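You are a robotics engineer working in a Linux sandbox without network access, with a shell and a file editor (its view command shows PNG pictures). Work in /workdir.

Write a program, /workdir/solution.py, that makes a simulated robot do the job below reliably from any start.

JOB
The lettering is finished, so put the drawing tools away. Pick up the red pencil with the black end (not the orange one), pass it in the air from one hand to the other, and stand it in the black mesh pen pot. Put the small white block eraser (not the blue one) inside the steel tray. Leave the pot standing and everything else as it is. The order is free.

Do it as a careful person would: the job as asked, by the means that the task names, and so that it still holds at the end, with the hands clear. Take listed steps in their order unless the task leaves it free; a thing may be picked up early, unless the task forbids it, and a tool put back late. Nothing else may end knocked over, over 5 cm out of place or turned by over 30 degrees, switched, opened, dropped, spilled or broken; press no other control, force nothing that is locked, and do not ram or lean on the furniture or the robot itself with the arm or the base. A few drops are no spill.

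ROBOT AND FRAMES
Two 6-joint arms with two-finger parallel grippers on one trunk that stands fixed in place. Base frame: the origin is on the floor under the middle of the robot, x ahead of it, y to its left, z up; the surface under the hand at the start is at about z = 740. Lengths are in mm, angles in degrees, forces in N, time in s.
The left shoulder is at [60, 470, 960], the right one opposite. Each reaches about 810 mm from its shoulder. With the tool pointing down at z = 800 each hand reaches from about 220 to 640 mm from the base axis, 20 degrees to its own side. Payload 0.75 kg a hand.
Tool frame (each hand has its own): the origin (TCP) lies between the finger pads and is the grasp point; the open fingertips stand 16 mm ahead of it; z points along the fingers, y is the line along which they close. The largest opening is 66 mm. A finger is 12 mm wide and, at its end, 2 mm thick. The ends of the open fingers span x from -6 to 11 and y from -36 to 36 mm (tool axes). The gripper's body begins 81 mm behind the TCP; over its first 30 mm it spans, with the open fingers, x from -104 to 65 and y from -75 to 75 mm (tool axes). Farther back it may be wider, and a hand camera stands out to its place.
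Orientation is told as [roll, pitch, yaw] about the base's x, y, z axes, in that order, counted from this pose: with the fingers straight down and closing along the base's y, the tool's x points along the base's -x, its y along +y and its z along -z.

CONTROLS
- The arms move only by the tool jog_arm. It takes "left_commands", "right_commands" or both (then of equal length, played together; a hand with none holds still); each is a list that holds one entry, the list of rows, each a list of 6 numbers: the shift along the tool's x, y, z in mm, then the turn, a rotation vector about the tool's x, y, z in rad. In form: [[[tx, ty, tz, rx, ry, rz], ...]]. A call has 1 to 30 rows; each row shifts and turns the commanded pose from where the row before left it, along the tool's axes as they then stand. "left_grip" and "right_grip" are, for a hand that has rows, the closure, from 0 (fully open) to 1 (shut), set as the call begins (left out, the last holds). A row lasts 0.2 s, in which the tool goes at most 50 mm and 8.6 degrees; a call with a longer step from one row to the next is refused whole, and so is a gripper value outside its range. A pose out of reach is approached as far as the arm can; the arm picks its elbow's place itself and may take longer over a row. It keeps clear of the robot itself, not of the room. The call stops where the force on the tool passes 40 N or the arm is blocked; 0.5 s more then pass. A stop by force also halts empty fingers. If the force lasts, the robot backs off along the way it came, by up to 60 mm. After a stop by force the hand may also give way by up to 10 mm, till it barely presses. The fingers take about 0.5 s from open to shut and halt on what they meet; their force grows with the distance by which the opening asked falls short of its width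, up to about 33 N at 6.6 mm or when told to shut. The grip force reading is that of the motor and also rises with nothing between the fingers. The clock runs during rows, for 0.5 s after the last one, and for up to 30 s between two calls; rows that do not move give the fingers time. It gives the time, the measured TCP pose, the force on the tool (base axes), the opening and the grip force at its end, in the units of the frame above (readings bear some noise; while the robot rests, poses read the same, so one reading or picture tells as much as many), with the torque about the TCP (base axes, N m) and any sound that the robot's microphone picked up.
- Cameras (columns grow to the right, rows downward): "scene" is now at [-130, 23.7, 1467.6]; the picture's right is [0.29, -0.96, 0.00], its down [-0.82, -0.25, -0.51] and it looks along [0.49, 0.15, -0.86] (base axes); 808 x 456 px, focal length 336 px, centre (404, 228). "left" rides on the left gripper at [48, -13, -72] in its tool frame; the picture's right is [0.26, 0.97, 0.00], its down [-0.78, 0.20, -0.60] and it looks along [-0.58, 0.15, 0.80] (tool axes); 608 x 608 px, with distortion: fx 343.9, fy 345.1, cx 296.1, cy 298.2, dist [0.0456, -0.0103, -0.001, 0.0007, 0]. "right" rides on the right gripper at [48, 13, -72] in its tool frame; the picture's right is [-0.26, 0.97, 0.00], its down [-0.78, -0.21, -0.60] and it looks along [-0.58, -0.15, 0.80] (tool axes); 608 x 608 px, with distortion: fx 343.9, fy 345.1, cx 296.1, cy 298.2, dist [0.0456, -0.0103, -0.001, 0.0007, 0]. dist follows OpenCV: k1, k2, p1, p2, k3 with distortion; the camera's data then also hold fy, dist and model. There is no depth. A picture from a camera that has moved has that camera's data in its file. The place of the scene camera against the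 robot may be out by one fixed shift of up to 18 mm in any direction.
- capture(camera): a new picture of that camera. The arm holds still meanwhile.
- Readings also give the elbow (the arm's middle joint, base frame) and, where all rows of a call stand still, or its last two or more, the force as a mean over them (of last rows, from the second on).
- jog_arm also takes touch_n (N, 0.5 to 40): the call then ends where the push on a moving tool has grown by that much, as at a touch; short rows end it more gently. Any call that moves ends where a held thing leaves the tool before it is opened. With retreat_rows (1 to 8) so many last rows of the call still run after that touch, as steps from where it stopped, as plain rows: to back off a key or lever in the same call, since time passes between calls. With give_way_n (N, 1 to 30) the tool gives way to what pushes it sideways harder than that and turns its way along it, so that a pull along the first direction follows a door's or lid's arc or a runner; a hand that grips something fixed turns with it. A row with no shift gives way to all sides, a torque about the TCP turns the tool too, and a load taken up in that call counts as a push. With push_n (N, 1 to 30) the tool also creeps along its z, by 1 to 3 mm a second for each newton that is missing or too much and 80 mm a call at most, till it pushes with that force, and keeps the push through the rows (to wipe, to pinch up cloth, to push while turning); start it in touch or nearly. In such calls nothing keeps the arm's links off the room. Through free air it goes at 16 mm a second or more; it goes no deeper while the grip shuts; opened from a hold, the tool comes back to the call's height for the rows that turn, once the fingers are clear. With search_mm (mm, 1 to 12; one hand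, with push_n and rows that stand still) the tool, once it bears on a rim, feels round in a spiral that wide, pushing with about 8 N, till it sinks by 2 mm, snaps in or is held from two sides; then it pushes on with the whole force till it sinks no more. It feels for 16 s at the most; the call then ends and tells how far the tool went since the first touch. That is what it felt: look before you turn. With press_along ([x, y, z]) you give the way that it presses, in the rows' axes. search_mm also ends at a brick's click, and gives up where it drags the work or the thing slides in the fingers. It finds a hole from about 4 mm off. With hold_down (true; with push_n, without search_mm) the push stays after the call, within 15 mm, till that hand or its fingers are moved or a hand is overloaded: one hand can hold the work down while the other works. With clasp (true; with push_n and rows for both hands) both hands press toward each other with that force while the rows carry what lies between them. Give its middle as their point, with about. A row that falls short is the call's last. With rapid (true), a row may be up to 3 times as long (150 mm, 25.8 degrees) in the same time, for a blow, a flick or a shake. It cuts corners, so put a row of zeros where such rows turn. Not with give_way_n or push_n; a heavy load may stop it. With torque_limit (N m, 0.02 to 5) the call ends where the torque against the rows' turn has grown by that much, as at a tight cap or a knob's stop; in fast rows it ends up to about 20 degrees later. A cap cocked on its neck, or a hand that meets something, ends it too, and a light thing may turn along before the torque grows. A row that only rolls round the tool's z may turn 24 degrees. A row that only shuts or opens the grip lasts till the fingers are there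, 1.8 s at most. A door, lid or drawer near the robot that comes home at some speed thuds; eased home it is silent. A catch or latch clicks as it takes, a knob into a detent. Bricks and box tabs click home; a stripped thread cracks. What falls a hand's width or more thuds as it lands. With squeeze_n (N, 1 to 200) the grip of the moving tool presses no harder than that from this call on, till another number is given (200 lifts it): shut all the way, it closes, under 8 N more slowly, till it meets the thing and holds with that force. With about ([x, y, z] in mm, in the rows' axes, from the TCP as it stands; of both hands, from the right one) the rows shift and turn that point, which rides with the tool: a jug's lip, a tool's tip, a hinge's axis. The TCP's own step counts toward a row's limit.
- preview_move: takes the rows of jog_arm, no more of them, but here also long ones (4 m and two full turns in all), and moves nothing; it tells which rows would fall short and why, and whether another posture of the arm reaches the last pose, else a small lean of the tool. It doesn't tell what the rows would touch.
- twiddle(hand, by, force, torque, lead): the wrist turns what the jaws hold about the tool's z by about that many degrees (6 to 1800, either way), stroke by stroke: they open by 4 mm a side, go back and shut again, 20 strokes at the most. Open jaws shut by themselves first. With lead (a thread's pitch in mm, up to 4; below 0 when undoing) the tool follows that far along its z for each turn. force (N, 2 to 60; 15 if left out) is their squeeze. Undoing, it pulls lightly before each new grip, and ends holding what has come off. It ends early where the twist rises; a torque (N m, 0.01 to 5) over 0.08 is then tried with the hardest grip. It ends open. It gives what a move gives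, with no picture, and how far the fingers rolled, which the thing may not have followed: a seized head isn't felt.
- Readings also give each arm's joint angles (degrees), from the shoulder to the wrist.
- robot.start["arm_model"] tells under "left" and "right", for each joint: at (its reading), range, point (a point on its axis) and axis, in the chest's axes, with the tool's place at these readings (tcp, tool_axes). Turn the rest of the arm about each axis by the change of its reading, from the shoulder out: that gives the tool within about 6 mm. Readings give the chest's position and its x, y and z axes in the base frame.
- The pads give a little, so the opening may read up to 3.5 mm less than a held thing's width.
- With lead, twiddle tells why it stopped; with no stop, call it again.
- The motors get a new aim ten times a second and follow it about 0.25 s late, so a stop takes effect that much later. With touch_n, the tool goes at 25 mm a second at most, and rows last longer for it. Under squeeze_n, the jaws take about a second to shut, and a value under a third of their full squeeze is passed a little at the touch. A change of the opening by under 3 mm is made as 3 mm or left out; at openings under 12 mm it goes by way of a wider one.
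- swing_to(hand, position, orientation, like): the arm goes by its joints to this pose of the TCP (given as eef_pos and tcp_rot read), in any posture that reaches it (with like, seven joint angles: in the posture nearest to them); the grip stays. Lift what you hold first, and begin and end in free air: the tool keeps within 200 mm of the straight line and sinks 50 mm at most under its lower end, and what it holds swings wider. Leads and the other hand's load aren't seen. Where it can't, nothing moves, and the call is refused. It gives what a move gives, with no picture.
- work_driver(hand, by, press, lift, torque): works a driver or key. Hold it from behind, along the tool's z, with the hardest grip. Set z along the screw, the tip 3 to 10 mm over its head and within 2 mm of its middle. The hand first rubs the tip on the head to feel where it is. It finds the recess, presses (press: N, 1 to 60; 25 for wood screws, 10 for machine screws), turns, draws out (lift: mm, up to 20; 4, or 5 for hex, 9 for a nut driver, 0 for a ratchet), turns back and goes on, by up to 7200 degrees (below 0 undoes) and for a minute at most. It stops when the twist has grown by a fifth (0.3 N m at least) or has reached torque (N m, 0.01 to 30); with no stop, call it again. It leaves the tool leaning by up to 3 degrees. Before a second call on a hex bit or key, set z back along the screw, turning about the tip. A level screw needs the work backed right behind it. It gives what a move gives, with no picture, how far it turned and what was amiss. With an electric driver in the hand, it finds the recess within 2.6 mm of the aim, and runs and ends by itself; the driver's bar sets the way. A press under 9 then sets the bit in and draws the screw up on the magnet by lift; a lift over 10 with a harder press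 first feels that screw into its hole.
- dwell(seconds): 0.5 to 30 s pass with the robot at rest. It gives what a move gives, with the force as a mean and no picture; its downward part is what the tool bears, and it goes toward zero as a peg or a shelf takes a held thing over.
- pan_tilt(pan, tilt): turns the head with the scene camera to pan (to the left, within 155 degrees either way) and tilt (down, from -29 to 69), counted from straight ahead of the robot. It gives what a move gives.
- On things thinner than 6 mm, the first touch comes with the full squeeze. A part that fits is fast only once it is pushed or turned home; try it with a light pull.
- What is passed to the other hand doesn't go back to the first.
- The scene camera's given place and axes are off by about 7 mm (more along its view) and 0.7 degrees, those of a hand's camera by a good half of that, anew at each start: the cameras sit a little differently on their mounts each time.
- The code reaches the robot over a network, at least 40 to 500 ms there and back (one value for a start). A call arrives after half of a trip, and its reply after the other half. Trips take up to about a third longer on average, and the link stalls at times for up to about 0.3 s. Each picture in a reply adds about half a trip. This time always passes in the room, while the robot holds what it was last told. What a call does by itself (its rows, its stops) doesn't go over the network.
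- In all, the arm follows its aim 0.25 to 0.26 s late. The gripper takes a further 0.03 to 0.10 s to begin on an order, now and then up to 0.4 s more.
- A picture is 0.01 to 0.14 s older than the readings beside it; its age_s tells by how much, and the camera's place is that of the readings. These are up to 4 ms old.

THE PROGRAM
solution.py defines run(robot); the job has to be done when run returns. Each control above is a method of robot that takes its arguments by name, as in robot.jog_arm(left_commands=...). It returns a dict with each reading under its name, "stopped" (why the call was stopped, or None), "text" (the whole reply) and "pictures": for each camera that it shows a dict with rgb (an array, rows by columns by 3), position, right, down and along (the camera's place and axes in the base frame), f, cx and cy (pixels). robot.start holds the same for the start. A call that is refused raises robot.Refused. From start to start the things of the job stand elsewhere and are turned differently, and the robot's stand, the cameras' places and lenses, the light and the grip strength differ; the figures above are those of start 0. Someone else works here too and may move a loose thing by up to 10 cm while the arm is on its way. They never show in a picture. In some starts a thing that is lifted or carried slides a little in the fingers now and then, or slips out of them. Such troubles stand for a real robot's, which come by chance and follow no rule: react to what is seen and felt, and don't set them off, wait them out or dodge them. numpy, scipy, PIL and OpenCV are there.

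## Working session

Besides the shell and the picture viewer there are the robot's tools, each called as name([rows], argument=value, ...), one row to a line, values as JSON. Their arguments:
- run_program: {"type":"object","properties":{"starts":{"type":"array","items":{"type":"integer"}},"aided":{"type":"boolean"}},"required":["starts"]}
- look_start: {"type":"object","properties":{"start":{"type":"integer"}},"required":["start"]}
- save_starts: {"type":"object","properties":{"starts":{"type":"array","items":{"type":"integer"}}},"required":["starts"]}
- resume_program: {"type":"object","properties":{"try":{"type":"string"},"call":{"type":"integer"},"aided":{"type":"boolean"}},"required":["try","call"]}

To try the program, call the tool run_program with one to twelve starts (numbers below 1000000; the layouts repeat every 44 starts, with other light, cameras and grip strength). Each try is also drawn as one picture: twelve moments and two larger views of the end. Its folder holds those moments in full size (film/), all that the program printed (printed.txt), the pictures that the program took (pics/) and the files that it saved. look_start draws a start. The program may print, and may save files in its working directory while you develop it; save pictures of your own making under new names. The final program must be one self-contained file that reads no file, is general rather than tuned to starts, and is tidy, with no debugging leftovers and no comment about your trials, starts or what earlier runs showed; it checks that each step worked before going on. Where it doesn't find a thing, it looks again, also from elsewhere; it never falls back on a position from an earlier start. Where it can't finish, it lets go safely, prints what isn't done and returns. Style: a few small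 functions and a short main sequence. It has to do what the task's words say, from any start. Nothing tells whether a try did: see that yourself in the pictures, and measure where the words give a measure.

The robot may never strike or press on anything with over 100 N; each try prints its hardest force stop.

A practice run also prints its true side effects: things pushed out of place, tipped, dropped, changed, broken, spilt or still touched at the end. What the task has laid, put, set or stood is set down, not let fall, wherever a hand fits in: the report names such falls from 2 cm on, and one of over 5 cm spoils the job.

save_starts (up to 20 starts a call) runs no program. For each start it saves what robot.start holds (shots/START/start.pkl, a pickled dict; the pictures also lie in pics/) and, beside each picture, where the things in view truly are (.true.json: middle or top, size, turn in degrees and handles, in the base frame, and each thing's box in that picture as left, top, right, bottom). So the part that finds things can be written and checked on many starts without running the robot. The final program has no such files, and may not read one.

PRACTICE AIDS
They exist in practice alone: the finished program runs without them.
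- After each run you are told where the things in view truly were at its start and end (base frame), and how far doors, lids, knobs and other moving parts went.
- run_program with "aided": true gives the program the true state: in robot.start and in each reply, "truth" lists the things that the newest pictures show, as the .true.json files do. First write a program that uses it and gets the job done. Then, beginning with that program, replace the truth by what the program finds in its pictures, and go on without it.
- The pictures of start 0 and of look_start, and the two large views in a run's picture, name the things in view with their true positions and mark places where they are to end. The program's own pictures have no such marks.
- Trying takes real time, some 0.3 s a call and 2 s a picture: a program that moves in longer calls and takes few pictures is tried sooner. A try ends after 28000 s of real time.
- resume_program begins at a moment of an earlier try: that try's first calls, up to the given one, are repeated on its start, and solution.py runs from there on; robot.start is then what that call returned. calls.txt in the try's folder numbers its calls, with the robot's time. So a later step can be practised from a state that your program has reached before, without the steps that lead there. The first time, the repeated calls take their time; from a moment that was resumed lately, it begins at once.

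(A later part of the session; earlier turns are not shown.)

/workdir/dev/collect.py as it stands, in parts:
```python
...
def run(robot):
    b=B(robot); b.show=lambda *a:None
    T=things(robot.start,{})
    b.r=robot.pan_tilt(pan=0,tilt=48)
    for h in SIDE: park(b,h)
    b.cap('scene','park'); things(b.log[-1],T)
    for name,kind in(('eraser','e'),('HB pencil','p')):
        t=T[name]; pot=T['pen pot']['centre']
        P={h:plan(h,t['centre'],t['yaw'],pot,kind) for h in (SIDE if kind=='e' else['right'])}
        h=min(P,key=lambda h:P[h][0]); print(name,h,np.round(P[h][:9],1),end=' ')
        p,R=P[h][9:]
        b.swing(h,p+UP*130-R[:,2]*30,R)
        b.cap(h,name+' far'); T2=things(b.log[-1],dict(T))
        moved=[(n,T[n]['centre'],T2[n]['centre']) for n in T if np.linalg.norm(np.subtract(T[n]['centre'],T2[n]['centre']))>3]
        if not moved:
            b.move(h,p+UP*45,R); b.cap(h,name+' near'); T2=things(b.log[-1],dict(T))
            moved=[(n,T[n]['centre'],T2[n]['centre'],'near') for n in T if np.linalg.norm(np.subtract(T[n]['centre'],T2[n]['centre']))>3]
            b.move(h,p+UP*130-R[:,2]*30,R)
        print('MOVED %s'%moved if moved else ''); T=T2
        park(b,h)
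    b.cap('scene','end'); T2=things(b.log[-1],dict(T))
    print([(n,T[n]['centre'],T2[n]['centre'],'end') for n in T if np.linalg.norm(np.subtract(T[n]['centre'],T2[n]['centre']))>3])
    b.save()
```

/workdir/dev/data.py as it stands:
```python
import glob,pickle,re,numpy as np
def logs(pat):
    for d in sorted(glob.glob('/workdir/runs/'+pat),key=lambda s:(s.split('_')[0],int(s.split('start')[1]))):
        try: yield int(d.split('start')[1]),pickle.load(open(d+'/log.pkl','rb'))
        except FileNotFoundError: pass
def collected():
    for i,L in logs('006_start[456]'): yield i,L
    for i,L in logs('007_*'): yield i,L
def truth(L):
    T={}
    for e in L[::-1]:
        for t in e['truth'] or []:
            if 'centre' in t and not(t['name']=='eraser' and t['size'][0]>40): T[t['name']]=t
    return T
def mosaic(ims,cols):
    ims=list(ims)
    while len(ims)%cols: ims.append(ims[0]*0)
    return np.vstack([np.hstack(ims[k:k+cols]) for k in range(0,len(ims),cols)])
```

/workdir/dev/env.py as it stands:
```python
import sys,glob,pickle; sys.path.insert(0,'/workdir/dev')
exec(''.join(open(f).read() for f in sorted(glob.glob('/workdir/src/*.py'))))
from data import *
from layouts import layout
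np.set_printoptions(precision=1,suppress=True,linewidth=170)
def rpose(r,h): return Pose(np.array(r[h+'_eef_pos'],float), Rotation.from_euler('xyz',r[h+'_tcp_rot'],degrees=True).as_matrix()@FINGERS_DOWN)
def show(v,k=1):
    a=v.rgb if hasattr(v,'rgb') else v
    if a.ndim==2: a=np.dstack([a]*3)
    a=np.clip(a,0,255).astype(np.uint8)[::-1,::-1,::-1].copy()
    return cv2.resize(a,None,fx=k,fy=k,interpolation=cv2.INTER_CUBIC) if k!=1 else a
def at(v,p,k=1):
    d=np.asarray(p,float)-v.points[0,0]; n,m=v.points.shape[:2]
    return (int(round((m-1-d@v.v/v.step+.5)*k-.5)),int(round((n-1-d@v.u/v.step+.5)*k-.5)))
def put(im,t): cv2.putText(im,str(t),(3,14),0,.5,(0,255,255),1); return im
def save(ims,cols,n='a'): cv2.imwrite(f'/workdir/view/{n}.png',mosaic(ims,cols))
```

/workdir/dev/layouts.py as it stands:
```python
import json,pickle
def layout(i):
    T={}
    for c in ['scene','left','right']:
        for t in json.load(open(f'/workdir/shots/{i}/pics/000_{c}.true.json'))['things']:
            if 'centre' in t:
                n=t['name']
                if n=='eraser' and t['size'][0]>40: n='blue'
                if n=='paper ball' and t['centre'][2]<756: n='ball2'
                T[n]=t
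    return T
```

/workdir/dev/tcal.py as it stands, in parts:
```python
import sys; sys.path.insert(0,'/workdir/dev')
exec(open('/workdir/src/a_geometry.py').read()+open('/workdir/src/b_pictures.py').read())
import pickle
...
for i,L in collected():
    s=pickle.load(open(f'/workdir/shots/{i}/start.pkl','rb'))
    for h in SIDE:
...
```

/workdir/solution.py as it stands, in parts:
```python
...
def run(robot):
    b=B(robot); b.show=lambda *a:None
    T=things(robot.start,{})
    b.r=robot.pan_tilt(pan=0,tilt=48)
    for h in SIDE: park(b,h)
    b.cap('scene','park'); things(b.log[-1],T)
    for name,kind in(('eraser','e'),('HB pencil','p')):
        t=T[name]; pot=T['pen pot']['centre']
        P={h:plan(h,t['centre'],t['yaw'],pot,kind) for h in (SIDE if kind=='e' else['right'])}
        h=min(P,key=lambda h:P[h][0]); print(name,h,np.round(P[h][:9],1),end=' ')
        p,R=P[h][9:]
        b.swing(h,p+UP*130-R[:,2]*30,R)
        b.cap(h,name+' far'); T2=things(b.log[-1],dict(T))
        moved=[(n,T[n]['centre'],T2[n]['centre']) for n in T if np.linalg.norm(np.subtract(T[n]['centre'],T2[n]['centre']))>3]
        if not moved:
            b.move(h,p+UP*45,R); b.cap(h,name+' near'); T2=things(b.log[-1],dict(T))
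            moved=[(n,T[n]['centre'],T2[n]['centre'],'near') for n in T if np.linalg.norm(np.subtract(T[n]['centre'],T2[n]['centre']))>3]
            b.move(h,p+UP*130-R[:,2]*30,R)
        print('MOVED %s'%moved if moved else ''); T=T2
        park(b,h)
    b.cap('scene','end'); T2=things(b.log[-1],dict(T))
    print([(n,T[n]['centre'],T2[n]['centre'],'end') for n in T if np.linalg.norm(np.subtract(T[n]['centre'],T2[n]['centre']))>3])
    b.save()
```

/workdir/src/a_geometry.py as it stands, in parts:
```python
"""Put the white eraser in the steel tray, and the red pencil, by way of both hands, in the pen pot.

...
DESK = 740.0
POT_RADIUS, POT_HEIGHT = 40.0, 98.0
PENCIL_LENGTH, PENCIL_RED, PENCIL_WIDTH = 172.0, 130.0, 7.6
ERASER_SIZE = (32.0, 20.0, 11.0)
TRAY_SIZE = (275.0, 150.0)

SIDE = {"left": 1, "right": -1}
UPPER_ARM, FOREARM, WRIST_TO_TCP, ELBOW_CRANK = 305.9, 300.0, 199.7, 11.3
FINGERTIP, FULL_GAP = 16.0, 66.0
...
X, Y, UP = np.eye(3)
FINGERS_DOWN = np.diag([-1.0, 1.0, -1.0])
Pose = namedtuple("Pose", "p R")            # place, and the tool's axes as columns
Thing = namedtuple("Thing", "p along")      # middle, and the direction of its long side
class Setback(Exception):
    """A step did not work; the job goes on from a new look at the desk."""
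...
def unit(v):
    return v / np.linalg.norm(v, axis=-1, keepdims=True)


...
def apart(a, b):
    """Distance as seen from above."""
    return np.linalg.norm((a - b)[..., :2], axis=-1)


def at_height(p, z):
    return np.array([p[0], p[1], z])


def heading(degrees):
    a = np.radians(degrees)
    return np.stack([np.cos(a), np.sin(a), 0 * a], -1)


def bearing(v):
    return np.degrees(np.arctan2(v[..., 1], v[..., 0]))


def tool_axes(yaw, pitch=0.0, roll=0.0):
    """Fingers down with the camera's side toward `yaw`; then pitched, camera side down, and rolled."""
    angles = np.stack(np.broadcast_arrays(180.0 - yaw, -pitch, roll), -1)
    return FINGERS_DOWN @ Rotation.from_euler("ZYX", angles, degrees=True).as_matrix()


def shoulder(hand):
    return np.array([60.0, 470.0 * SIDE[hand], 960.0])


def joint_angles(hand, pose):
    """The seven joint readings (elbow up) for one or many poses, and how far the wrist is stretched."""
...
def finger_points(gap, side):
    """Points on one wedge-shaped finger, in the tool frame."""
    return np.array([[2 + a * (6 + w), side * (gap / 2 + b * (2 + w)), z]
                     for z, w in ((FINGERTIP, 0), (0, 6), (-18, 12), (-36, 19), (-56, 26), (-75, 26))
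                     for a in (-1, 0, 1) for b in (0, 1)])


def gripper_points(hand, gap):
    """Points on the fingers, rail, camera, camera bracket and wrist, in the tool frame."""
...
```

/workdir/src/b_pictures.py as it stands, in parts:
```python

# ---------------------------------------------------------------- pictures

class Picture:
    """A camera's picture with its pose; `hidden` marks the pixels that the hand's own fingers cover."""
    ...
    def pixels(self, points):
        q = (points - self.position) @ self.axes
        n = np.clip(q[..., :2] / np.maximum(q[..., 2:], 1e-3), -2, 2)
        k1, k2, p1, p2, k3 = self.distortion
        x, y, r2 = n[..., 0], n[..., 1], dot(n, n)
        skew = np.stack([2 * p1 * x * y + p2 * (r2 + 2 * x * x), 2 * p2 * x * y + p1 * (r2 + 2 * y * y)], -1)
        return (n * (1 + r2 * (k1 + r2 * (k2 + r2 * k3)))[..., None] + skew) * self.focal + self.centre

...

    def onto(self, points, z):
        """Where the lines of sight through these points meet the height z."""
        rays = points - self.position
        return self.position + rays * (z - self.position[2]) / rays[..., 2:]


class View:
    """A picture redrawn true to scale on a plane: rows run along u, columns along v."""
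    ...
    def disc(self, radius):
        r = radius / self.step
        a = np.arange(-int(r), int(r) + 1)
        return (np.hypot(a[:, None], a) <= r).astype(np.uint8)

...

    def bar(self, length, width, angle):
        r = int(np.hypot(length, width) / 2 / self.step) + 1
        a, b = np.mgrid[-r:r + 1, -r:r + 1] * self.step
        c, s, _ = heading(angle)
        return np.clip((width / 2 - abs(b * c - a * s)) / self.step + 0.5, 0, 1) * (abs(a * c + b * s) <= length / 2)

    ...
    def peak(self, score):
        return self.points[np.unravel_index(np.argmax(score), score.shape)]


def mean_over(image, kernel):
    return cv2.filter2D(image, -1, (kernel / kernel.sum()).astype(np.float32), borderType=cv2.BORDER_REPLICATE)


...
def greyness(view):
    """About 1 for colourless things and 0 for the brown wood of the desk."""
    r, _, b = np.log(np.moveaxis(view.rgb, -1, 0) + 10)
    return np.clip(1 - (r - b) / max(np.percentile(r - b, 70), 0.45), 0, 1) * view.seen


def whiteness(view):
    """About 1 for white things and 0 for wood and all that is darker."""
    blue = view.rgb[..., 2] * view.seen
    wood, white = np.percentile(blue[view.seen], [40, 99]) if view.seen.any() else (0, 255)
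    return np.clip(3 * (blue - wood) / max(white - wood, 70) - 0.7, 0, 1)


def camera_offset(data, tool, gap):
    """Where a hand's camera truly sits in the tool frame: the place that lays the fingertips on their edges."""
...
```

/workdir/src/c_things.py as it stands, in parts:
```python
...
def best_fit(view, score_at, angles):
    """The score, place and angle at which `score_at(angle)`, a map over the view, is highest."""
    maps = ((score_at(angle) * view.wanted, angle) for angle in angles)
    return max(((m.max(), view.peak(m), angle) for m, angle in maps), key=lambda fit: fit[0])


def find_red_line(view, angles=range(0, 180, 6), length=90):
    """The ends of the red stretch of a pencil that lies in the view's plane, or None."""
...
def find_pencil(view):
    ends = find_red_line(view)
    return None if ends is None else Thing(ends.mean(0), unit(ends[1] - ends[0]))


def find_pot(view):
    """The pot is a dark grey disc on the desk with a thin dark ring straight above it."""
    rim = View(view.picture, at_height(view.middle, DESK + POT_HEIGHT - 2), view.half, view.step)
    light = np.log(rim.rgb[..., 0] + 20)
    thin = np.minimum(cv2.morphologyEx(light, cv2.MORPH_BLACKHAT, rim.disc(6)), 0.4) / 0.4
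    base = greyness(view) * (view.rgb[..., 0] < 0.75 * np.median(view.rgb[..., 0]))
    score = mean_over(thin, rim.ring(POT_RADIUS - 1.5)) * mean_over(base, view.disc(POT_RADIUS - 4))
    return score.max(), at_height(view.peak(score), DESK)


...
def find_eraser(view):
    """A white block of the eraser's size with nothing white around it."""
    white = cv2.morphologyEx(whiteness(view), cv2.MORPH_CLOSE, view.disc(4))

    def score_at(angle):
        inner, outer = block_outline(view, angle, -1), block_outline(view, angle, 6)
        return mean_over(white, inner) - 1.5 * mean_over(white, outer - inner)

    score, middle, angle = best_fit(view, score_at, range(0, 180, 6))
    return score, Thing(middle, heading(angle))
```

```bash
cd /workdir && sed -i 's/^FINGERTIP_OUTLINE = .*/FINGERTIP_OUTLINE = np.array([[13, 9.5, -4], [8.7, 0.5, 16], [-1.5, 0.3, 16], [-6.8, 1.3, -4]])/' src/a_geometry.py
python3 - <<'E'
s=open('/workdir/src/b_pictures.py').read()
s=s.replace('''    def onto(self''','''    def hide(self, points, margin):
        outline = cv2.convexHull(self.pixels(points).round().astype(np.int32))
        cv2.fillConvexPoly(self.hidden, outline, 1)
        cv2.polylines(self.hidden, [outline], True, 1, 2 * margin)

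    def onto(self''')
open('/workdir/src/b_pictures.py','w').write(s)
s=open('/workdir/src/c_things.py').read()
s=s.replace("    return score.max(), at_height(view.peak(score), DESK)","    return at_height(view.peak(score), DESK) if score.max() > 0.17 else None")
s=s.replace('''    return score, Thing(middle, heading(angle))
''','''    return Thing(middle, heading(angle)) if score > 0.45 else None


def find_tray(view):
    """A dull grey rectangle of the tray's size with wood around it."""
    dull = np.clip(4 * greyness(view) - 0.8, 0, 1) * (1 - whiteness(view))
    evidence = (2 * dull - 1) * view.seen

    def score_at(angle):
        inner, outer = (view.bar(TRAY_SIZE[0] + m, TRAY_SIZE[1] + m, angle, 200) for m in (0, 50))
        return mean_over(evidence, inner) - mean_over(evidence, outer - inner)

    score, middle, angle = best_fit(view, score_at, range(0, 180, 4))
    print("tray", score)
    return Thing(middle, heading(angle)) if score > 0.6 else None


def inside_tray(tray, points):
    """How far points are from the tray's nearest wall; below 0 outside."""
    offset = points - tray.p
    return np.minimum(TRAY_SIZE[0] / 2 - abs(offset @ tray.along),
                      TRAY_SIZE[1] / 2 - abs(offset @ np.cross(UP, tray.along)))


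def free_spot(view, tray):
    """The place on the tray's floor that is farthest from its walls and from what lies in it."""
    light = cv2.GaussianBlur(np.log(view.rgb.mean(-1) + 10), None, 1)
    inside = inside_tray(tray, view.points)
    other = view.seen & (inside > 25) & (abs(light - np.median(light[view.seen & (inside > 25)])) > 0.5)
    room = np.minimum(inside, ndimage.distance_transform_edt(~other) * view.step)
    return view.peak(room - 0.1 * apart(view.points, tray.p))
''')
open('/workdir/src/c_things.py','w').write(s)
s=open('/workdir/src/b_pictures.py').read()
s=s.replace('''    def bar(self, length, width, angle):
        r = int(np.hypot(length, width) / 2 / self.step) + 1''','''    def bar(self, length, width, angle, reach=60):
        r = int(reach / self.step)''')
open('/workdir/src/b_pictures.py','w').write(s)
E
cat > /tmp/t.py <<'E'
exec(open('/workdir/dev/env.py').read())
ims=[]
def test(i,d,T):
    v=View(Picture(d),np.array([480,60,755.]),(320,520),4)
    t=find_tray(v); v2=View(Picture(d),at_height(t.p,744),(160,160),2); s=free_spot(v2,t)
    print(i,(t.p-T['steel tray']['centre'])[:2],bearing(t.along),'pot',(find_pot(View(Picture(d),np.array([500,-40,744.]),(300,520),2))-T['pen pot']['centre'])[:2],'spot',(s-t.p)[:2])
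    im=show(v2); cv2.circle(im,at(v2,s),4,(0,255,0)); ims.append(put(im,i))
for i,L in list(collected()): test(i,L[0]['pic'],truth(L))
for i in (0,8,21,27,7,10,12,20,28):
    test(i,pickle.load(open(f'/workdir/shots/{i}/start.pkl','rb'))['pictures']['scene'],layout(i))
save(ims,8)
E
python3 /tmp/t.py | paste - -
```

```text
tray 1.4007762165558142	4 [0. 7.] 16.0 pot [-11.  13.] spot [-42. -12.]
tray 1.3956200030107087	5 [28. 15.] 16.0 pot [15. 13.] spot [-42. -12.]
tray 1.403715153749182	6 [  4. -25.] 16.0 pot [-11. -19.] spot [-42. -12.]
tray 1.5297777941779898	1 [17.  6.] 16.0 pot [6. 5.] spot [-36. -10.]
tray 1.4407469884143178	2 [9. 6.] 16.0 pot [6. 6.] spot [-34. -10.]
tray 1.3515124820634232	3 [12.  3.] 16.0 pot [-4.  4.] spot [-42. -12.]
tray 1.4103396526828358	9 [-4. 19.] 16.0 pot [-16.  20.] spot [-42. -12.]
tray 1.3777074034081151	13 [ 0. -8.] 16.0 pot [-10.  -3.] spot [-42. -12.]
tray 1.4706367105779958	16 [22. -1.] 16.0 pot [9. 1.] spot [-42. -12.]
tray 1.598236247845202	18 [ 13. -10.] 16.0 pot [-3. -6.] spot [-42. -12.]
tray 1.4422094294252403	19 [-3.  8.] 12.0 pot [-1.  9.] spot [-18.  -4.]
tray 1.3069400176912767	25 [  4. -21.] 16.0 pot [ -9. -17.] spot [-42. -12.]
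tray 1.4325781111074563	27 [ 8. 23.] 16.0 pot [-5. 27.] spot [-42. -12.]
tray 1.2581417635605334	30 [-4.  0.] 16.0 pot [-13.   1.] spot [-42. -12.]
tray 1.3848531048448658	31 [-4. 11.] 16.0 pot [-14.  13.] spot [-34. -10.]
tray 1.3326907107761405	0 [32. -5.] 16.0 pot [16. -5.] spot [-42. -12.]
tray 1.3598891940143625	8 [-4. -5.] 16.0 pot [-9. -7.] spot [-42. -12.]
tray 1.2951908787165618	21 [  4. -12.] 16.0 pot [-10.  -7.] spot [-42. -12.]
tray 1.4497380504454136	27 [ 8. 23.] 16.0 pot [-7. 29.] spot [-42. -12.]
tray 1.3332210711581822	7 [21. -1.] 16.0 pot [17.  3.] spot [-30.  -8.]
tray 1.3295024971203278	10 [16. 23.] 16.0 pot [ 0. 20.] spot [-42. -12.]
tray 1.3443902274914081	12 [8. 7.] 16.0 pot [-2.  5.] spot [-42. -12.]
tray 1.3317897826345824	20 [ 0. 15.] 16.0 pot [-12.  17.] spot [-42. -12.]
tray 1.3837105930107296	28 [ 0. 11.] 16.0 pot [-8. 13.] spot [-42. -12.]
```

View /workdir/view/a.png

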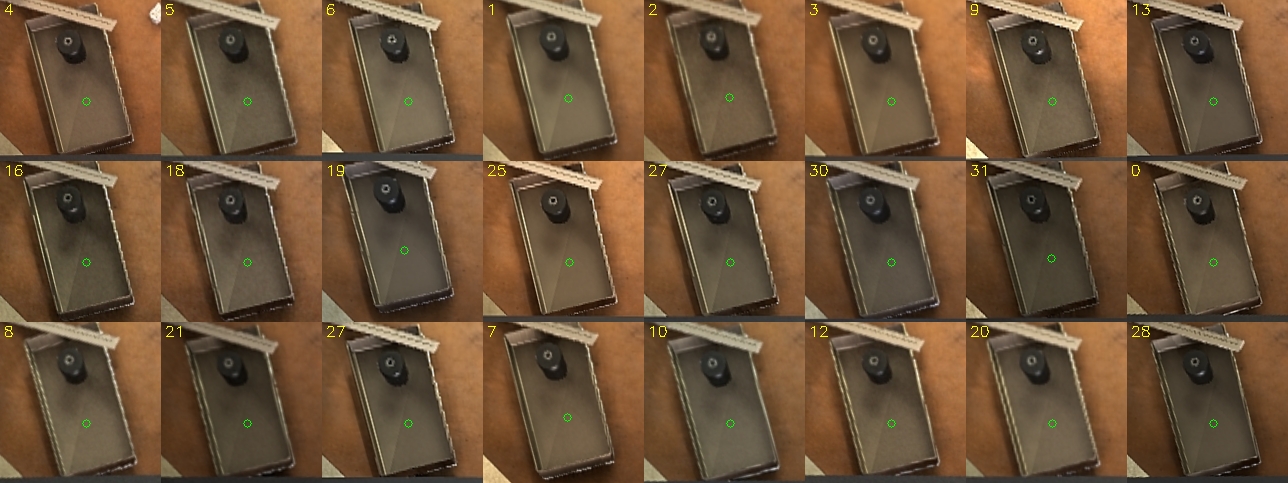

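```bash
cd /workdir && sed -i '/print("tray", score)/d' src/c_things.py
cat > src/d_robot.py <<'E'


# ---------------------------------------------------------------- the robot

class Rig:
    """The robot with its newest readings, its two arms and the head camera."""

    def __init__(self, robot):
        self.robot, self.readings = robot, robot.start
        self.left, self.right = Arm(self, "left"), Arm(self, "right")

    def call(self, control, **arguments):
        try:
            self.readings = getattr(self.robot, control)(**arguments)
        except self.robot.Refused as refusal:
            raise Setback(f"{control} was refused: {refusal}") from None

    def capture(self, camera):
        return self.robot.capture(camera=camera)["pictures"][camera]

    def head_picture(self):
        return Picture(self.capture("scene"))


class Arm:
    """One arm. Its soft joints trail their command, so each move is reckoned from the readings."""

    def __init__(self, rig, hand):
        self.rig, self.hand = rig, hand
        self.camera_offsets = [camera_offset(rig.readings["pictures"][hand], self.pose, self.gap)]

    @property
    def pose(self):
        turn = Rotation.from_euler("xyz", self.rig.readings[self.hand + "_tcp_rot"], degrees=True)
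        return Pose(np.array(self.rig.readings[self.hand + "_eef_pos"], float), turn.as_matrix() @ FINGERS_DOWN)

    @property
    def gap(self):
        return self.rig.readings[self.hand + "_finger_gap"]

    def play(self, rows, gap=None, **options):
        if gap is not None:
            options[self.hand + "_grip"] = 1 - gap / FULL_GAP
        self.rig.call("jog_arm", **{self.hand + "_commands": [np.asarray(rows, float).tolist()]}, **options)

    def jog(self, goal, pace=25):
        """One straight move; `pace` is the length of a row."""
        start = self.pose
        shift, turn = (goal.p - start.p) @ start.R, Rotation.from_matrix(start.R.T @ goal.R).as_rotvec()
        count = int(min(max(np.linalg.norm(shift) / pace, np.linalg.norm(turn) / 0.11) + 1, 30))
        so_far = Rotation.from_rotvec(np.arange(count)[:, None] * turn / count)
        self.play(np.c_[so_far.inv().apply(shift), np.tile(turn, (count, 1))] / count)
        if self.rig.readings["stopped"]:
            raise Setback(f"the {self.hand} arm was stopped ({self.rig.readings['stopped']})")

    def move(self, goal, within=8, pace=25):
        for _ in range(4):
            self.jog(goal, pace)
            if np.linalg.norm(goal.p - self.pose.p) < within:
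                return

    def shift(self, by, **options):
        self.move(Pose(self.pose.p + by, self.pose.R), **options)

    def swing(self, goal):
        turn = goal.R @ FINGERS_DOWN
        yaw = bearing(turn[:, 0])
        rest = Rotation.from_euler("z", -yaw, degrees=True).as_matrix() @ turn
        roll, pitch = np.degrees([np.arctan2(-rest[1, 2], rest[1, 1]), np.arctan2(-rest[2, 0], rest[0, 0])])
        self.rig.call("swing_to", hand=self.hand, position=goal.p.tolist(), orientation=[roll, pitch, float(yaw)],
                      like=joint_angles(self.hand, goal)[0].tolist())
        if self.rig.readings["stopped"]:
            raise Setback(f"the {self.hand} arm was stopped ({self.rig.readings['stopped']})")

    def grip(self, gap):
        self.play(np.zeros((2, 6)), gap)

    def press_down(self, distance):
        """Creep straight down until the tool bears lightly on something."""
        rows = np.zeros((min(int(distance / 3) + 3, 30), 6))
        self.play(rows, push_n=3, press_along=(-UP @ self.pose.R).tolist())

    def rise(self, height):
        if self.pose.p[2] < height - 10:
            self.move(raised(self.hand, self.pose, height), within=20)

    def park(self):
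        self.rise(TRAVEL_HEIGHT)
        side = SIDE[self.hand]
        self.swing(Pose(np.array([280.0, 420.0 * side, TRAVEL_HEIGHT]), tool_axes(180.0 - 10 * side)))

    def look(self):
        data, tool = self.rig.capture(self.hand), self.pose
        if tool.R[2, 2] < -0.5 and self.gap > FULL_GAP - 2:
            self.camera_offsets.append(camera_offset(data, tool, self.gap))
        picture = Picture(data, tool.p + tool.R @ np.median(self.camera_offsets, 0))
        for side in (1, -1):
            finger = finger_points(self.gap, side)
            picture.hide(tool.p + finger[finger[:, 2] > -40] @ tool.R.T, 2)
        return picture
E
cat > src/e_plan.py <<'E'


# ---------------------------------------------------------------- planning

class Desk:
    """What the head camera shows of the desk. `error` takes its places to where a hand finds them."""

    def __init__(self, rig):
        self.picture = rig.head_picture()
        self.view = View(self.picture, np.array([500.0, -40.0, DESK + 4]), (300, 520), 2)
        self.pot = find_pot(self.view)
        self.pencil = find_pencil(self.view)
        self.error = np.zeros(3)

    def clutter(self):
        """A mask of all that is neither bare wood nor a flat sheet, nor the pencil."""
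        view = self.view
        sheets = cv2.morphologyEx(whiteness(view), cv2.MORPH_OPEN, view.disc(35)) > 0.5
        sheets = cv2.dilate(sheets.astype(np.uint8), view.disc(20)) * (greyness(view) > 0)
        things = ((greyness(view) > 0.35) & (sheets == 0)).astype(np.uint8)
        return cv2.morphologyEx(things, cv2.MORPH_OPEN, view.disc(5)) > 0


def beyond(value, limit, scale):
    return (np.maximum(value - limit, 0) / scale) ** 2


def awkwardness(hand, pose):
    """A cost for poses at the end of the arm's reach, with a straight wrist, or near the end of its roll."""
    angles, stretch = joint_angles(hand, pose)
    bend, roll = abs(angles[..., 5]), abs(angles[..., 6])
    return (beyond(stretch, 545, 14) + beyond(stretch, 570, 2) + beyond(-bend, -25, 8)
            + beyond(roll, 0, 150) + beyond(roll, 140, 8))


def raised(hand, pose, height):
    """The pose at another height, drawn toward the shoulder as far as the arm's reach asks."""
    inward = heading(bearing(shoulder(hand) - pose.p + WRIST_TO_TCP * pose.R[:, 2]))
    places = at_height(pose.p, height) + np.arange(0, 200, 2)[:, None] * inward
    limit = max(joint_angles(hand, pose)[1], 560)
    return Pose(places[np.argmax(joint_angles(hand, Pose(places, pose.R))[1] <= limit)], pose.R)


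def outlook(hand, place):
    """A high pose from which the hand's camera sees a place on the desk between the open fingers."""
    yaw = bearing(shoulder(hand) - place)
    distance = np.clip(apart(place, shoulder(hand)) - 100, 200, 490)
    return Pose(at_height(shoulder(hand) - distance * heading(yaw), LOOK_HEIGHT), tool_axes(yaw))


def best_reach(hand, desk, room, gap, places, yaws, costs):
    """The least costly way to put the fingertips on the desk at one of the places, each with its yaw and cost."""
    pitches, rolls = np.arange(-32, 45, 4), np.arange(-12, 13, 4)
    k, pitch, roll = (a.ravel() for a in np.meshgrid(range(len(places)), pitches, rolls))
    R = tool_axes(yaws[k], pitch, roll)
    poses = Pose(places[k] - (FINGERTIP - 4) * R[..., 2], R)
    shape = gripper_points(hand, gap)
    points = poses.p[:, None] + np.einsum("nij,mj->nmi", R, shape)
    height = points[..., 2] - DESK
    cost = (costs[k] + (pitch / 25) ** 2 + (roll / 8) ** 2 + awkwardness(hand, poses)
            + beyond(-height[:, shape[:, 2] < -50].min(1), -25, 7))
    if desk.pot is not None:
        beside, above = apart(points, desk.pot + desk.error) - POT_RADIUS, height - POT_HEIGHT
        clear = np.maximum(beside, above).min(1)
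        cost += beyond(-clear, -32, 10)
    cells = np.moveaxis((points - desk.error - desk.view.points[0, 0])[..., :2] / desk.view.step, -1, 0)
    clear = ndimage.map_coordinates(room, cells, order=0, mode="nearest") + np.maximum(height - 30, 0)
    cost += beyond(-clear.min(1), -14, 7)
    best = np.argmin(cost)
    return cost[best], Pose(poses.p[best], R[best])


def room_around(desk, pencil_too=True, but=None):
    """A map of the distance to the nearest low thing on the desk, but for the one at a given place."""
    things = desk.clutter()
    if but is not None:
        things &= apart(desk.view.points, but - desk.error) > 30
    if pencil_too and desk.pencil is not None:
        offset = desk.view.points - desk.pencil.p
        along = np.clip(offset @ desk.pencil.along, -PENCIL_LENGTH / 2, PENCIL_LENGTH / 2)
        things |= apart(offset, along[..., None] * desk.pencil.along) < 4
    return ndimage.distance_transform_edt(~things) * desk.view.step


def plan_eraser_grasp(hand, desk, eraser):
    side, askew = np.array(list(product((0, 90, 180, 270), (-24, -12, 0, 12, 24)))).T
    places = np.tile(at_height(eraser.p, DESK + 4), (len(side), 1))
    return best_reach(hand, desk, room_around(desk, but=eraser.p), ERASER_GAP, places,
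                      bearing(eraser.along) + side + askew, (askew / 16) ** 2 + (side % 180 > 0))


def plan_pencil_grasp(hand, desk, pencil, offsets):
    """A grasp at one of the offsets from the pencil's middle, toward the camera's side; the first is best."""
    end, askew, offset = np.array(list(product((0, 180), (-32, -16, 0, 16, 32), offsets))).T
    yaws = bearing(pencil.along) + end
    places = at_height(pencil.p, DESK + 4) + offset[:, None] * heading(yaws)
    return best_reach(hand, desk, room_around(desk, pencil_too=False), PENCIL_GAP, places, yaws + askew,
                      (askew / 16) ** 2 + ((offset - offsets[0]) / 35) ** 2)
E
python3 - <<'E'
s=open('/workdir/src/a_geometry.py').read()
s=s.replace('''TRAY_SIZE = (275.0, 150.0)
''','''TRAY_SIZE = (275.0, 150.0)
ERASER_GAP, PENCIL_GAP = 48.0, 32.0         # openings with which the fingers come down
LOOK_HEIGHT, TRAVEL_HEIGHT = 950.0, 990.0
''')
open('/workdir/src/a_geometry.py','w').write(s)
E
cat > /tmp/t.py <<'E'
exec(open('/workdir/dev/env.py').read())
import time
class R0:
    def __init__(s,d): s.d=d
    def head_picture(s): return Picture(s.d)
ims=[]
def desc(h,r,th,pot):
    c,p=r; q,D=joint_angles(h,p); P=p.p+gripper_points(h,40)@p.R.T
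    cl=np.maximum(apart(P,pot)-40,P[:,2]-838).min()
    return '%s c%.1f pitch%.0f roll%.0f ask%.0f D%.0f j6 %.0f j7 %.0f cl%.0f'%(h[0],c,np.degrees(np.arcsin(-p.R[2,0])),np.degrees(np.arcsin(p.R[2,1])),(bearing(p.R[:,0])-bearing(th.along)+45)%180-45,D,q[5],q[6],cl)
for i,L in list(collected()):
    T=truth(L); d=Desk(R0(L[0]['pic'])); t0=time.time()
    pot=np.array(T['pen pot']['centre']); d.error=at_height(pot,DESK)-d.pot
    e=Thing(np.array(T['eraser']['centre']),heading(T['eraser']['yaw'])); p=Thing(np.array(T['HB pencil']['centre']),heading(T['HB pencil']['yaw']))
    print(i,desc('left',plan_eraser_grasp('left',d,e),e,pot),'|',desc('right',plan_eraser_grasp('right',d,e),e,pot),'| P',desc('right',plan_pencil_grasp('right',d,p,(12,-5,30,48)),p,pot),'%.1f'%(time.time()-t0))
    im=show(d.view); im[show(d.clutter()*255.)[...,0]>0,1]=255; ims.append(put(im,i))
save(ims[:6],3)
E
python3 /tmp/t.py
```

```text
4 l c0.2 pitch12 roll0 ask0 D537 j6 49 j7 -3 cl93 | r c18.9 pitch44 roll9 ask78 D571 j6 18 j7 12 cl24 | P r c0.7 pitch20 roll0 ask0 D546 j6 44 j7 28 cl60 0.7
5 l c3.7 pitch36 roll-0 ask12 D557 j6 27 j7 -16 cl42 | r c1.5 pitch16 roll-0 ask90 D548 j6 49 j7 30 cl54 | P r c2.3 pitch20 roll-8 ask0 D550 j6 50 j7 -79 cl266 0.6
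6 l c8.1 pitch36 roll6 ask102 D557 j6 42 j7 -84 cl22 | r c26.7 pitch40 roll3 ask114 D561 j6 52 j7 -85 cl-4 | P r c2.7 pitch16 roll-8 ask-16 D547 j6 50 j7 -75 cl107 0.7
1 l c569.3 pitch44 roll-9 ask0 D616 j6 39 j7 3 cl52 | r c10.7 pitch36 roll0 ask66 D556 j6 26 j7 7 cl13 | P r c0.7 pitch12 roll4 ask0 D547 j6 54 j7 61 cl67 0.6
2 l c506.6 pitch44 roll-9 ask-12 D613 j6 39 j7 5 cl-1 | r c23.7 pitch4 roll12 ask24 D563 j6 57 j7 30 cl-4 | P r c0.5 pitch-8 roll-0 ask0 D495 j6 58 j7 54 cl33 0.6
3 l c269.5 pitch44 roll9 ask78 D597 j6 29 j7 -6 cl-38 | r c2.3 pitch-24 roll0 ask90 D504 j6 58 j7 72 cl28 | P r c0.0 pitch-0 roll0 ask0 D471 j6 50 j7 -25 cl90 0.6
9 l c3.9 pitch36 roll-3 ask0 D561 j6 27 j7 10 cl64 | r c4.3 pitch32 roll-3 ask90 D556 j6 30 j7 -13 cl23 | P r c0.6 pitch16 roll0 ask0 D546 j6 53 j7 -56 cl65 0.6
13 l c6.5 pitch36 roll6 ask102 D557 j6 30 j7 -54 cl44 | r c12.0 pitch32 roll3 ask12 D566 j6 39 j7 50 cl5 | P r c3.1 pitch28 roll4 ask16 D550 j6 43 j7 66 cl45 0.6
16 l c88.1 pitch44 roll-9 ask-12 D579 j6 21 j7 21 cl-34 | r c3.0 pitch-24 roll4 ask-12 D545 j6 69 j7 57 cl21 | P r c0.0 pitch4 roll-0 ask0 D536 j6 57 j7 -12 cl104 0.6
18 l c189.5 pitch44 roll-9 ask78 D592 j6 26 j7 22 cl-33 | r c3.8 pitch32 roll3 ask12 D495 j6 42 j7 -85 cl26 | P r c0.0 pitch-0 roll0 ask-0 D517 j6 58 j7 -31 cl90 0.6
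19 l c2.4 pitch36 roll-0 ask0 D549 j6 24 j7 -3 cl107 | r c1100.2 pitch44 roll9 ask66 D635 j6 39 j7 9 cl25 | P r c6.5 pitch28 roll11 ask16 D563 j6 37 j7 54 cl43 0.6
25 l c1.2 pitch24 roll0 ask0 D553 j6 39 j7 -8 cl33 | r c0.6 pitch-16 roll0 ask0 D541 j6 70 j7 -54 cl30 | P r c0.5 pitch4 roll0 ask0 D450 j6 45 j7 -61 cl30 0.6
27 l c188.0 pitch44 roll9 ask114 D595 j6 27 j7 -19 cl12 | r c0.2 pitch8 roll0 ask0 D542 j6 57 j7 51 cl33 | P r c5.5 pitch28 roll11 ask16 D557 j6 39 j7 66 cl64 0.7
30 l c28.0 pitch-4 roll-12 ask-0 D567 j6 56 j7 122 cl-15 | r c2.9 pitch32 roll-0 ask-0 D522 j6 28 j7 -46 cl22 | P r c7.1 pitch32 roll7 ask32 D552 j6 38 j7 68 cl41 0.6
31 l c2.8 pitch32 roll0 ask90 D550 j6 31 j7 -28 cl100 | r c44.8 pitch44 roll9 ask-12 D580 j6 22 j7 24 cl32 | P r c0.1 pitch4 roll0 ask0 D543 j6 60 j7 -50 cl159 0.7
```

View /workdir/view/a.png

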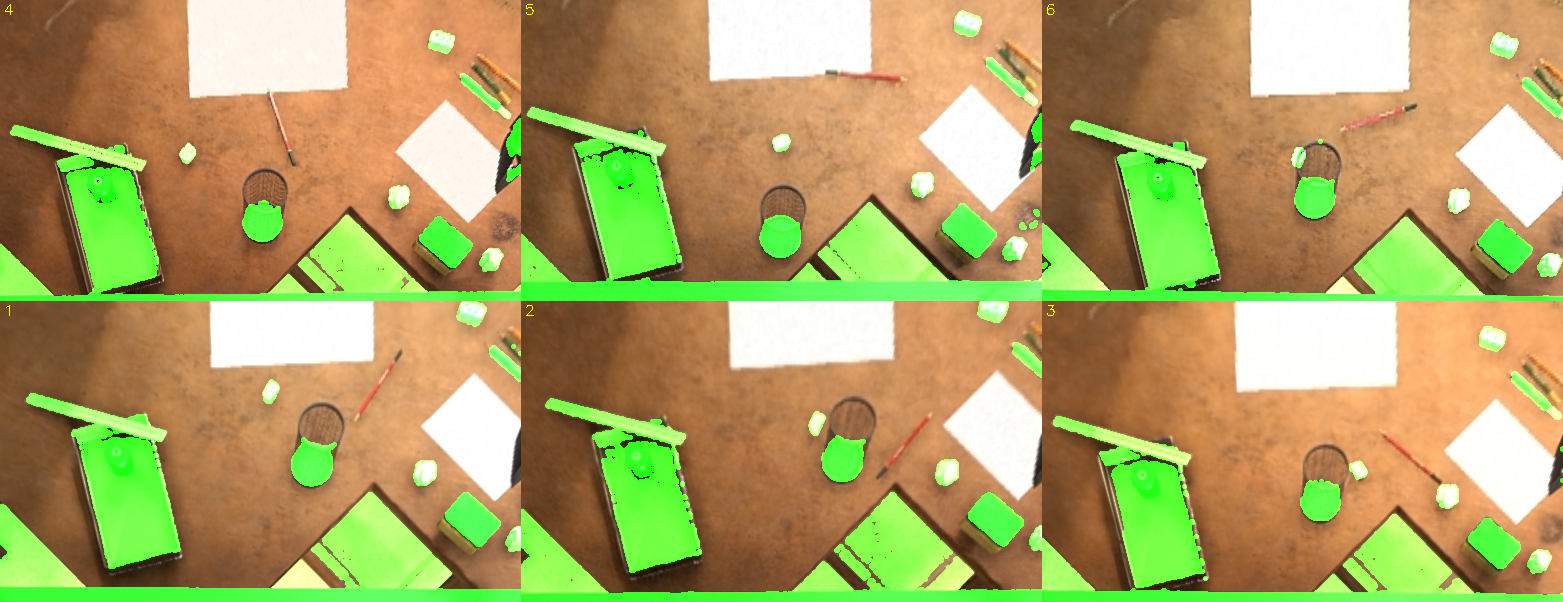

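```bash
cd /workdir && cat > src/f_steps.py <<'E'


# ---------------------------------------------------------------- steps

def survey(rig):
    for arm in (rig.right, rig.left):
        arm.park()
    return Desk(rig)


def look_over(arm, find, place):
    """Find a thing near a place with the hand's camera, from high above."""
    arm.swing(outlook(arm.hand, place))
    return find(View(arm.look(), at_height(place, DESK + 5), (130, 130), 1.5))


def check_held(arm, name):
    if arm.gap < 2.5:
        raise Setback(f"the {name} is not in the {arm.hand} hand")


def pick_up(arm, name, thing, grasp, gap):
    """Come down on a thing, steering by the hand's camera, and lift it."""
    find, size = (find_pencil, 100) if name == "pencil" else (find_eraser, 60)
    arm.grip(gap)
    arm.move(raised(arm.hand, grasp, grasp.p[2] + 150), within=15)
    for height in (65, 28):
        arm.move(raised(arm.hand, grasp, grasp.p[2] + height))
        seen = find(View(arm.look(), thing.p, (size, size), 1))
        if seen is None:
            raise Setback(f"the {name} is no longer under the hand")
        change = seen.p - thing.p
        if name == "pencil":
            change = seen.p - grasp.p - FINGERTIP * grasp.R[:, 2]
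            change -= (change @ seen.along) * seen.along
        if np.hypot(*change[:2]) > 30:
            raise Setback(f"the {name} has been moved")
        grasp = Pose(grasp.p + at_height(change, 0), grasp.R)
        thing = Thing(thing.p + at_height(change, 0), seen.along)
    arm.move(Pose(grasp.p + 24 * UP, grasp.R), within=3)
    arm.press_down(40)
    arm.grip(0)
    check_held(arm, name)
    arm.rise(TRAVEL_HEIGHT)
    check_held(arm, name)


def set_down(arm, name, pose):
    arm.move(raised(arm.hand, pose, pose.p[2] + 170), within=15)
    arm.move(Pose(pose.p + 30 * UP, pose.R))
    check_held(arm, name)
    arm.press_down(45)
    arm.grip(min(arm.gap + 20, FULL_GAP))
    arm.rise(TRAVEL_HEIGHT)
    arm.grip(FULL_GAP)


def put_eraser_away(rig):
    desk = survey(rig)
    tray = find_tray(View(desk.picture, np.array([480.0, 60.0, DESK + 22]), (320, 520), 4))
    desk.view.wanted = desk.view.seen & (abs(desk.view.points[..., 1]) < 400)
    rough = find_eraser(desk.view)
    costs = {arm: plan_eraser_grasp(arm.hand, desk, rough)[0] for arm in (rig.left, rig.right)}
    arm = rig.left if costs[rig.left] < costs[rig.right] + 6 else rig.right
    eraser = look_over(arm, find_eraser, rough.p)
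    desk.error = at_height(eraser.p - rough.p, 0)
    _, grasp = plan_eraser_grasp(arm.hand, desk, eraser)
    pick_up(arm, "eraser", eraser, grasp, ERASER_GAP + 12 * abs(grasp.R[:, 1] @ eraser.along))
    if arm is rig.right:
        places = np.array(list(product(range(300, 520, 25), range(-60, 160, 25), [DESK + 4])))
        room = room_around(desk, but=eraser.p)
        cost = beyond(apart(places, shoulder("left")), 560, 30) + beyond(-apart(places, desk.pot), -170, 25)
        set_down(arm, "eraser", best_reach("right", desk, room - 35, ERASER_GAP, places,
                                           bearing(shoulder("right") - places), cost)[1])
        return put_eraser_away(rig)
    spot = free_spot(View(desk.picture, at_height(tray.p, DESK + 4), (160, 160), 2), tray) + desk.error
    set_down(arm, "eraser", Pose(spot + FINGERTIP * UP, tool_axes(bearing(shoulder("left") - spot))))


def red_end(picture, near, axis):
    """Where the red part of a pencil held in the air ends, in the direction of `axis`, as far as one picture tells."""
    across = unit(np.cross(axis, near - picture.position))
    ends = find_red_line(View(picture, near - 30 * axis, (90, 70), 1, axis, across), range(-30, 31, 5), 45)
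    if ends is None:
        raise Setback("the pencil is not to be seen in the hand")
    return ends[np.argmax(ends @ axis)]


def hand_over(rig, desk, slant, offset):
    left, right = rig.left, rig.right
    pitch = 90 - (GRIP_SLANT - slant) / 2
    place = max((np.array([430.0, y, 965.0]) for y in (-60, 20, 100)), key=lambda p: min(apart(p, desk.pot), 110) - abs(p[1]) / 50)
    right.swing(Pose(place, tool_axes(-90.0, pitch)))
    check_held(right, "pencil")
    axis = right.pose.R @ [-np.cos(np.radians(slant)), 0, np.sin(np.radians(slant))]
    top = right.pose.p + 12 * right.pose.R[:, 2] + (PENCIL_RED / 2 + offset) * axis
    R = tool_axes(90.0, pitch)
    left.swing(Pose(top - 120 * R[:, 2], R))
    sights = []
    for aside in (-25, 25):
        left.move(Pose(top - 90 * R[:, 2] + aside * R[:, 1] - 15 * axis, R))
        picture = left.look()
        sights.append((picture.position, unit(red_end(picture, top, axis) - picture.position)))
    across = [np.eye(3) - np.outer(ray, ray) for _, ray in sights]
    print("top kin", top)
    top = np.linalg.solve(sum(across), sum(a @ start for a, (start, _) in zip(across, sights)))
    print("top tri", top)
    left.move(Pose(top - 10 * axis - 40 * R[:, 2], R), within=4)
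    top = red_end(left.look(), top, axis)
    print("top near", top)
    left.move(Pose(top - 10 * axis, R), within=3, pace=10)
    left.look(); rig.head_picture(); right.look()
    left.grip(0)
    left.look()
    check_held(left, "pencil")
    right.grip(50)
    right.shift(-90 * right.pose.R[:, 2], within=20)
    check_held(left, "pencil")
    right.grip(FULL_GAP)
    right.park()


def stand_in_pot(rig, desk):
    arm, pot = rig.left, desk.pot
    down = np.array([np.cos(np.radians(GRIP_SLANT)), 0, np.sin(np.radians(GRIP_SLANT))])
    foot = (PENCIL_LENGTH - 31) * down
    hover = DESK + POT_HEIGHT + 30
    turn = np.arange(0, 41, 5)
    R = tool_axes(90.0 + turn, 90 - GRIP_SLANT + 10)
    poses = Pose(at_height(pot + desk.error, hover) - R @ foot, R)
    best = np.argmin(awkwardness("left", poses) + (turn / 60) ** 2)
    arm.move(Pose(poses.p[best], R[best]))
    for _ in range(5):
        picture, tool = rig.head_picture(), arm.pose
        pot = find_pot(View(picture, pot + 4 * UP, (140, 140), 2))
        end = red_end(picture, tool.p + tool.R @ (foot - 21 * down), tool.R @ down) + 21 * tool.R @ down
        miss = at_height(pot - picture.onto(end, (tool.p + tool.R @ foot)[2]), 0)
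        print("miss", miss, pot)
        if np.linalg.norm(miss) < 6:
            break
        arm.shift(miss, within=4)
    arm.press_down(75)
    rig.head_picture()
    arm.press_down(75)
    rig.head_picture()
    check_held(arm, "pencil")
    arm.grip(30)
    arm.shift(-70 * arm.pose.R[:, 2] + 15 * UP, within=20)
    arm.grip(FULL_GAP)
    arm.look()


def put_pencil_away(rig):
    desk = survey(rig)
    pencil = look_over(rig.right, find_pencil, desk.pencil.p)
    desk.error = at_height(pencil.p - desk.pencil.p, 0)
    _, grasp = plan_pencil_grasp("right", desk, pencil, (12, -5, 30, 48))
    far = pencil.along * -np.sign(pencil.along @ grasp.R[:, 0])
    offset = (pencil.p - grasp.p - 12 * grasp.R[:, 2]) @ far
    pick_up(rig.right, "pencil", pencil, grasp, PENCIL_GAP)
    hand_over(rig, desk, np.degrees(np.arcsin(-grasp.R[2, 0])), offset)
    stand_in_pot(rig, desk)


def run(robot):
    rig = Rig(robot)
    rig.call("pan_tilt", pan=0, tilt=48)
    for job in (put_eraser_away, put_pencil_away):
        try:
            job(rig)
        except Setback as setback:
            print(setback)
    survey(rig)
E
sed -i 's/^LOOK_HEIGHT, TRAVEL_HEIGHT = .*/&\nGRIP_SLANT = 15.0                           # of the pencil across the fingers that take it over/' src/a_geometry.py
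python3 - <<'E'
s=open('/workdir/src/d_robot.py').read()
s=s.replace("if np.linalg.norm(goal.p - self.pose.p) < within:","if np.linalg.norm((goal.p - self.pose.p) * [1, 1, 0.5]) < within:")
open('/workdir/src/d_robot.py','w').write(s)
E
cat > dev/hook.py <<'E'


# ---- dev hook
import pickle, traceback, sys as _sys
np.set_printoptions(precision=1, suppress=True, linewidth=170)
_run = run
class _Proxy:
    def __init__(s, robot):
        s._r, s.log, s.start, s.Refused, s.last = robot, [], robot.start, robot.Refused, robot.start
        s.log.append(dict(fn='start', where='', args={}, r={k: v for k, v in robot.start.items() if k != 'text'}))
    def __getattr__(s, name):
        f = getattr(s._r, name)
        def g(**k):
            where = '/'.join(x.name for x in traceback.extract_stack()[:-1] if x.filename == __file__ and x.name not in ('run', 'call', 'play', 'capture', '<module>'))
            try: r = f(**k)
            except s.Refused as e:
                s.log.append(dict(fn=name, where=where, args=k, r={'text': 'REFUSED %s' % e})); raise
            s.log.append(dict(fn=name, where=where, args=k, r=dict(r)))
            return r
        return g
def run(robot):
    p = _Proxy(robot)
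    try: _run(p)
    except Exception: traceback.print_exc(file=_sys.stdout)
    pickle.dump(p.log, open('log.pkl', 'wb'))
E
cat > dev/build.sh <<'E'
#!/bin/bash
cd /workdir; if [ "$1" = final ]; then cat src/*.py > solution.py; else cat src/*.py dev/hook.py $1 > solution.py; fi
python3 -c "import ast;ast.parse(open('solution.py').read())"
E
chmod +x dev/build.sh; dev/build.sh
cat > dev/trace.py <<'E'
import sys,pickle,glob,numpy as np
np.set_printoptions(precision=0,suppress=True,linewidth=200)
d=sorted(glob.glob('/workdir/runs/'+sys.argv[1]))[-1]; L=pickle.load(open(d+'/log.pkl','rb'))
a=int(sys.argv[2]) if len(sys.argv)>2 else 0; b=int(sys.argv[3]) if len(sys.argv)>3 else 9999
f=lambda v:'('+','.join('%.0f'%x for x in v)+')'
for n,e in enumerate(L):
    if not a<=n<=b or n==0: continue
    k,r=e['args'],e['r']; w='/'.join(e['where'].split('/')[-3:])
    if e['fn']=='capture': print(n,w,'PIC',k['camera']); continue
    h=k.get('hand') or ('left' if 'left_commands' in k else 'right')
    if h+'_eef_pos' not in r: print(n,w,r['text']); continue
    rows=np.array(k[h+'_commands'][0]) if h+'_commands' in k else None
    print(n,w,h[0],'' if rows is None else 'd%.0f'%np.linalg.norm(rows[:,:3],axis=1).sum(),f(r[h+'_eef_pos']),f(r[h+'_tcp_rot']),'F'+f(r[h+'_contact_force']),'g%.1f'%r[h+'_finger_gap'],'q'+f(r[h+'_joint angles'][4:]),r['stopped'] or '')
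E
```

```text
(no output)
```

run_program(starts=[4], aided=true)

```text
start 4: the program ran to its end; ended at 82 s after 46 calls; force stops 0; side effects: pencil is still touched; picture: runs/008_start4/film.png
truly, at the start (base frame, mm): HB pencil middle [561.0, -96.0, 744.0], turned -162.0 degrees; pen pot top [361.0, -57.0, 744.0], turned -9.0 degrees; eraser middle [503.0, 95.0, 745.0], turned -43.0 degrees; steel tray top [360.0, 253.0, 744.0], turned -166.0 degrees; pot sharpener middle [426.0, 267.0, 760.0], turned -135.0 degrees; steel tray middle [360.0, 253.0, 753.0], turned -166.0 degrees; pen pot middle [361.0, -57.0, 789.0], turned -9.0 degrees; ruler middle [505.0, 315.0, 764.0], turned -112.0 degrees; paper ball middle [403.0, -332.0, 757.0]; sponge middle [304.0, -417.0, 756.0]; practice sheet middle [487.0, -459.0, 740.0], its own corners [[509.0, -332.0, 740.0], [361.0, -481.0, 740.0], [465.0, -585.0, 740.0], [614.0, -437.0, 740.0]], 100% lying open
truly, at the end (base frame, mm): HB pencil middle [299.0, -414.0, 966.0], turned -168.0 degrees; eraser middle [325.0, 239.0, 749.0], turned -38.0 degrees; steel tray top [360.0, 253.0, 744.0], turned -166.0 degrees; sponge middle [304.0, -417.0, 756.0]; paper ball middle [276.0, -516.0, 755.0]; paper ball middle [403.0, -332.0, 757.0]; steel tray middle [360.0, 253.0, 753.0], turned -166.0 degrees; pot sharpener middle [426.0, 267.0, 760.0], turned -135.0 degrees; practice sheet middle [487.0, -459.0, 740.0], its own corners [[509.0, -332.0, 740.0], [361.0, -481.0, 740.0], [465.0, -585.0, 740.0], [614.0, -437.0, 740.0]], 100% lying open; ruler middle [505.0, 315.0, 764.0], turned -112.0 degrees; shavings drawer middle [379.0, -675.0, 763.0], slid to 0.0 (shut 0.0, open 46.0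); sharpener crank middle [337.0, -724.0, 801.0], turned to 0.0 degrees (shut 0.0, open 360.0); pen pot middle [361.0, -57.0, 789.0], turned -9.0 degrees; 2B pencil middle [622.0, -509.0, 744.0], turned -131.0 degrees
truly, parts that move: shavings drawer slides from 0 (shut) to 46 (open) mm: 0 at the start, 0 to 0 on the way, 0 at the end; sharpener crank turns from 0 (shut) to 360 (open) degrees: 0 at the start, 0 to 0 on the way, 0 at the end
swing_to was refused: it found no way there; nothing moved
```

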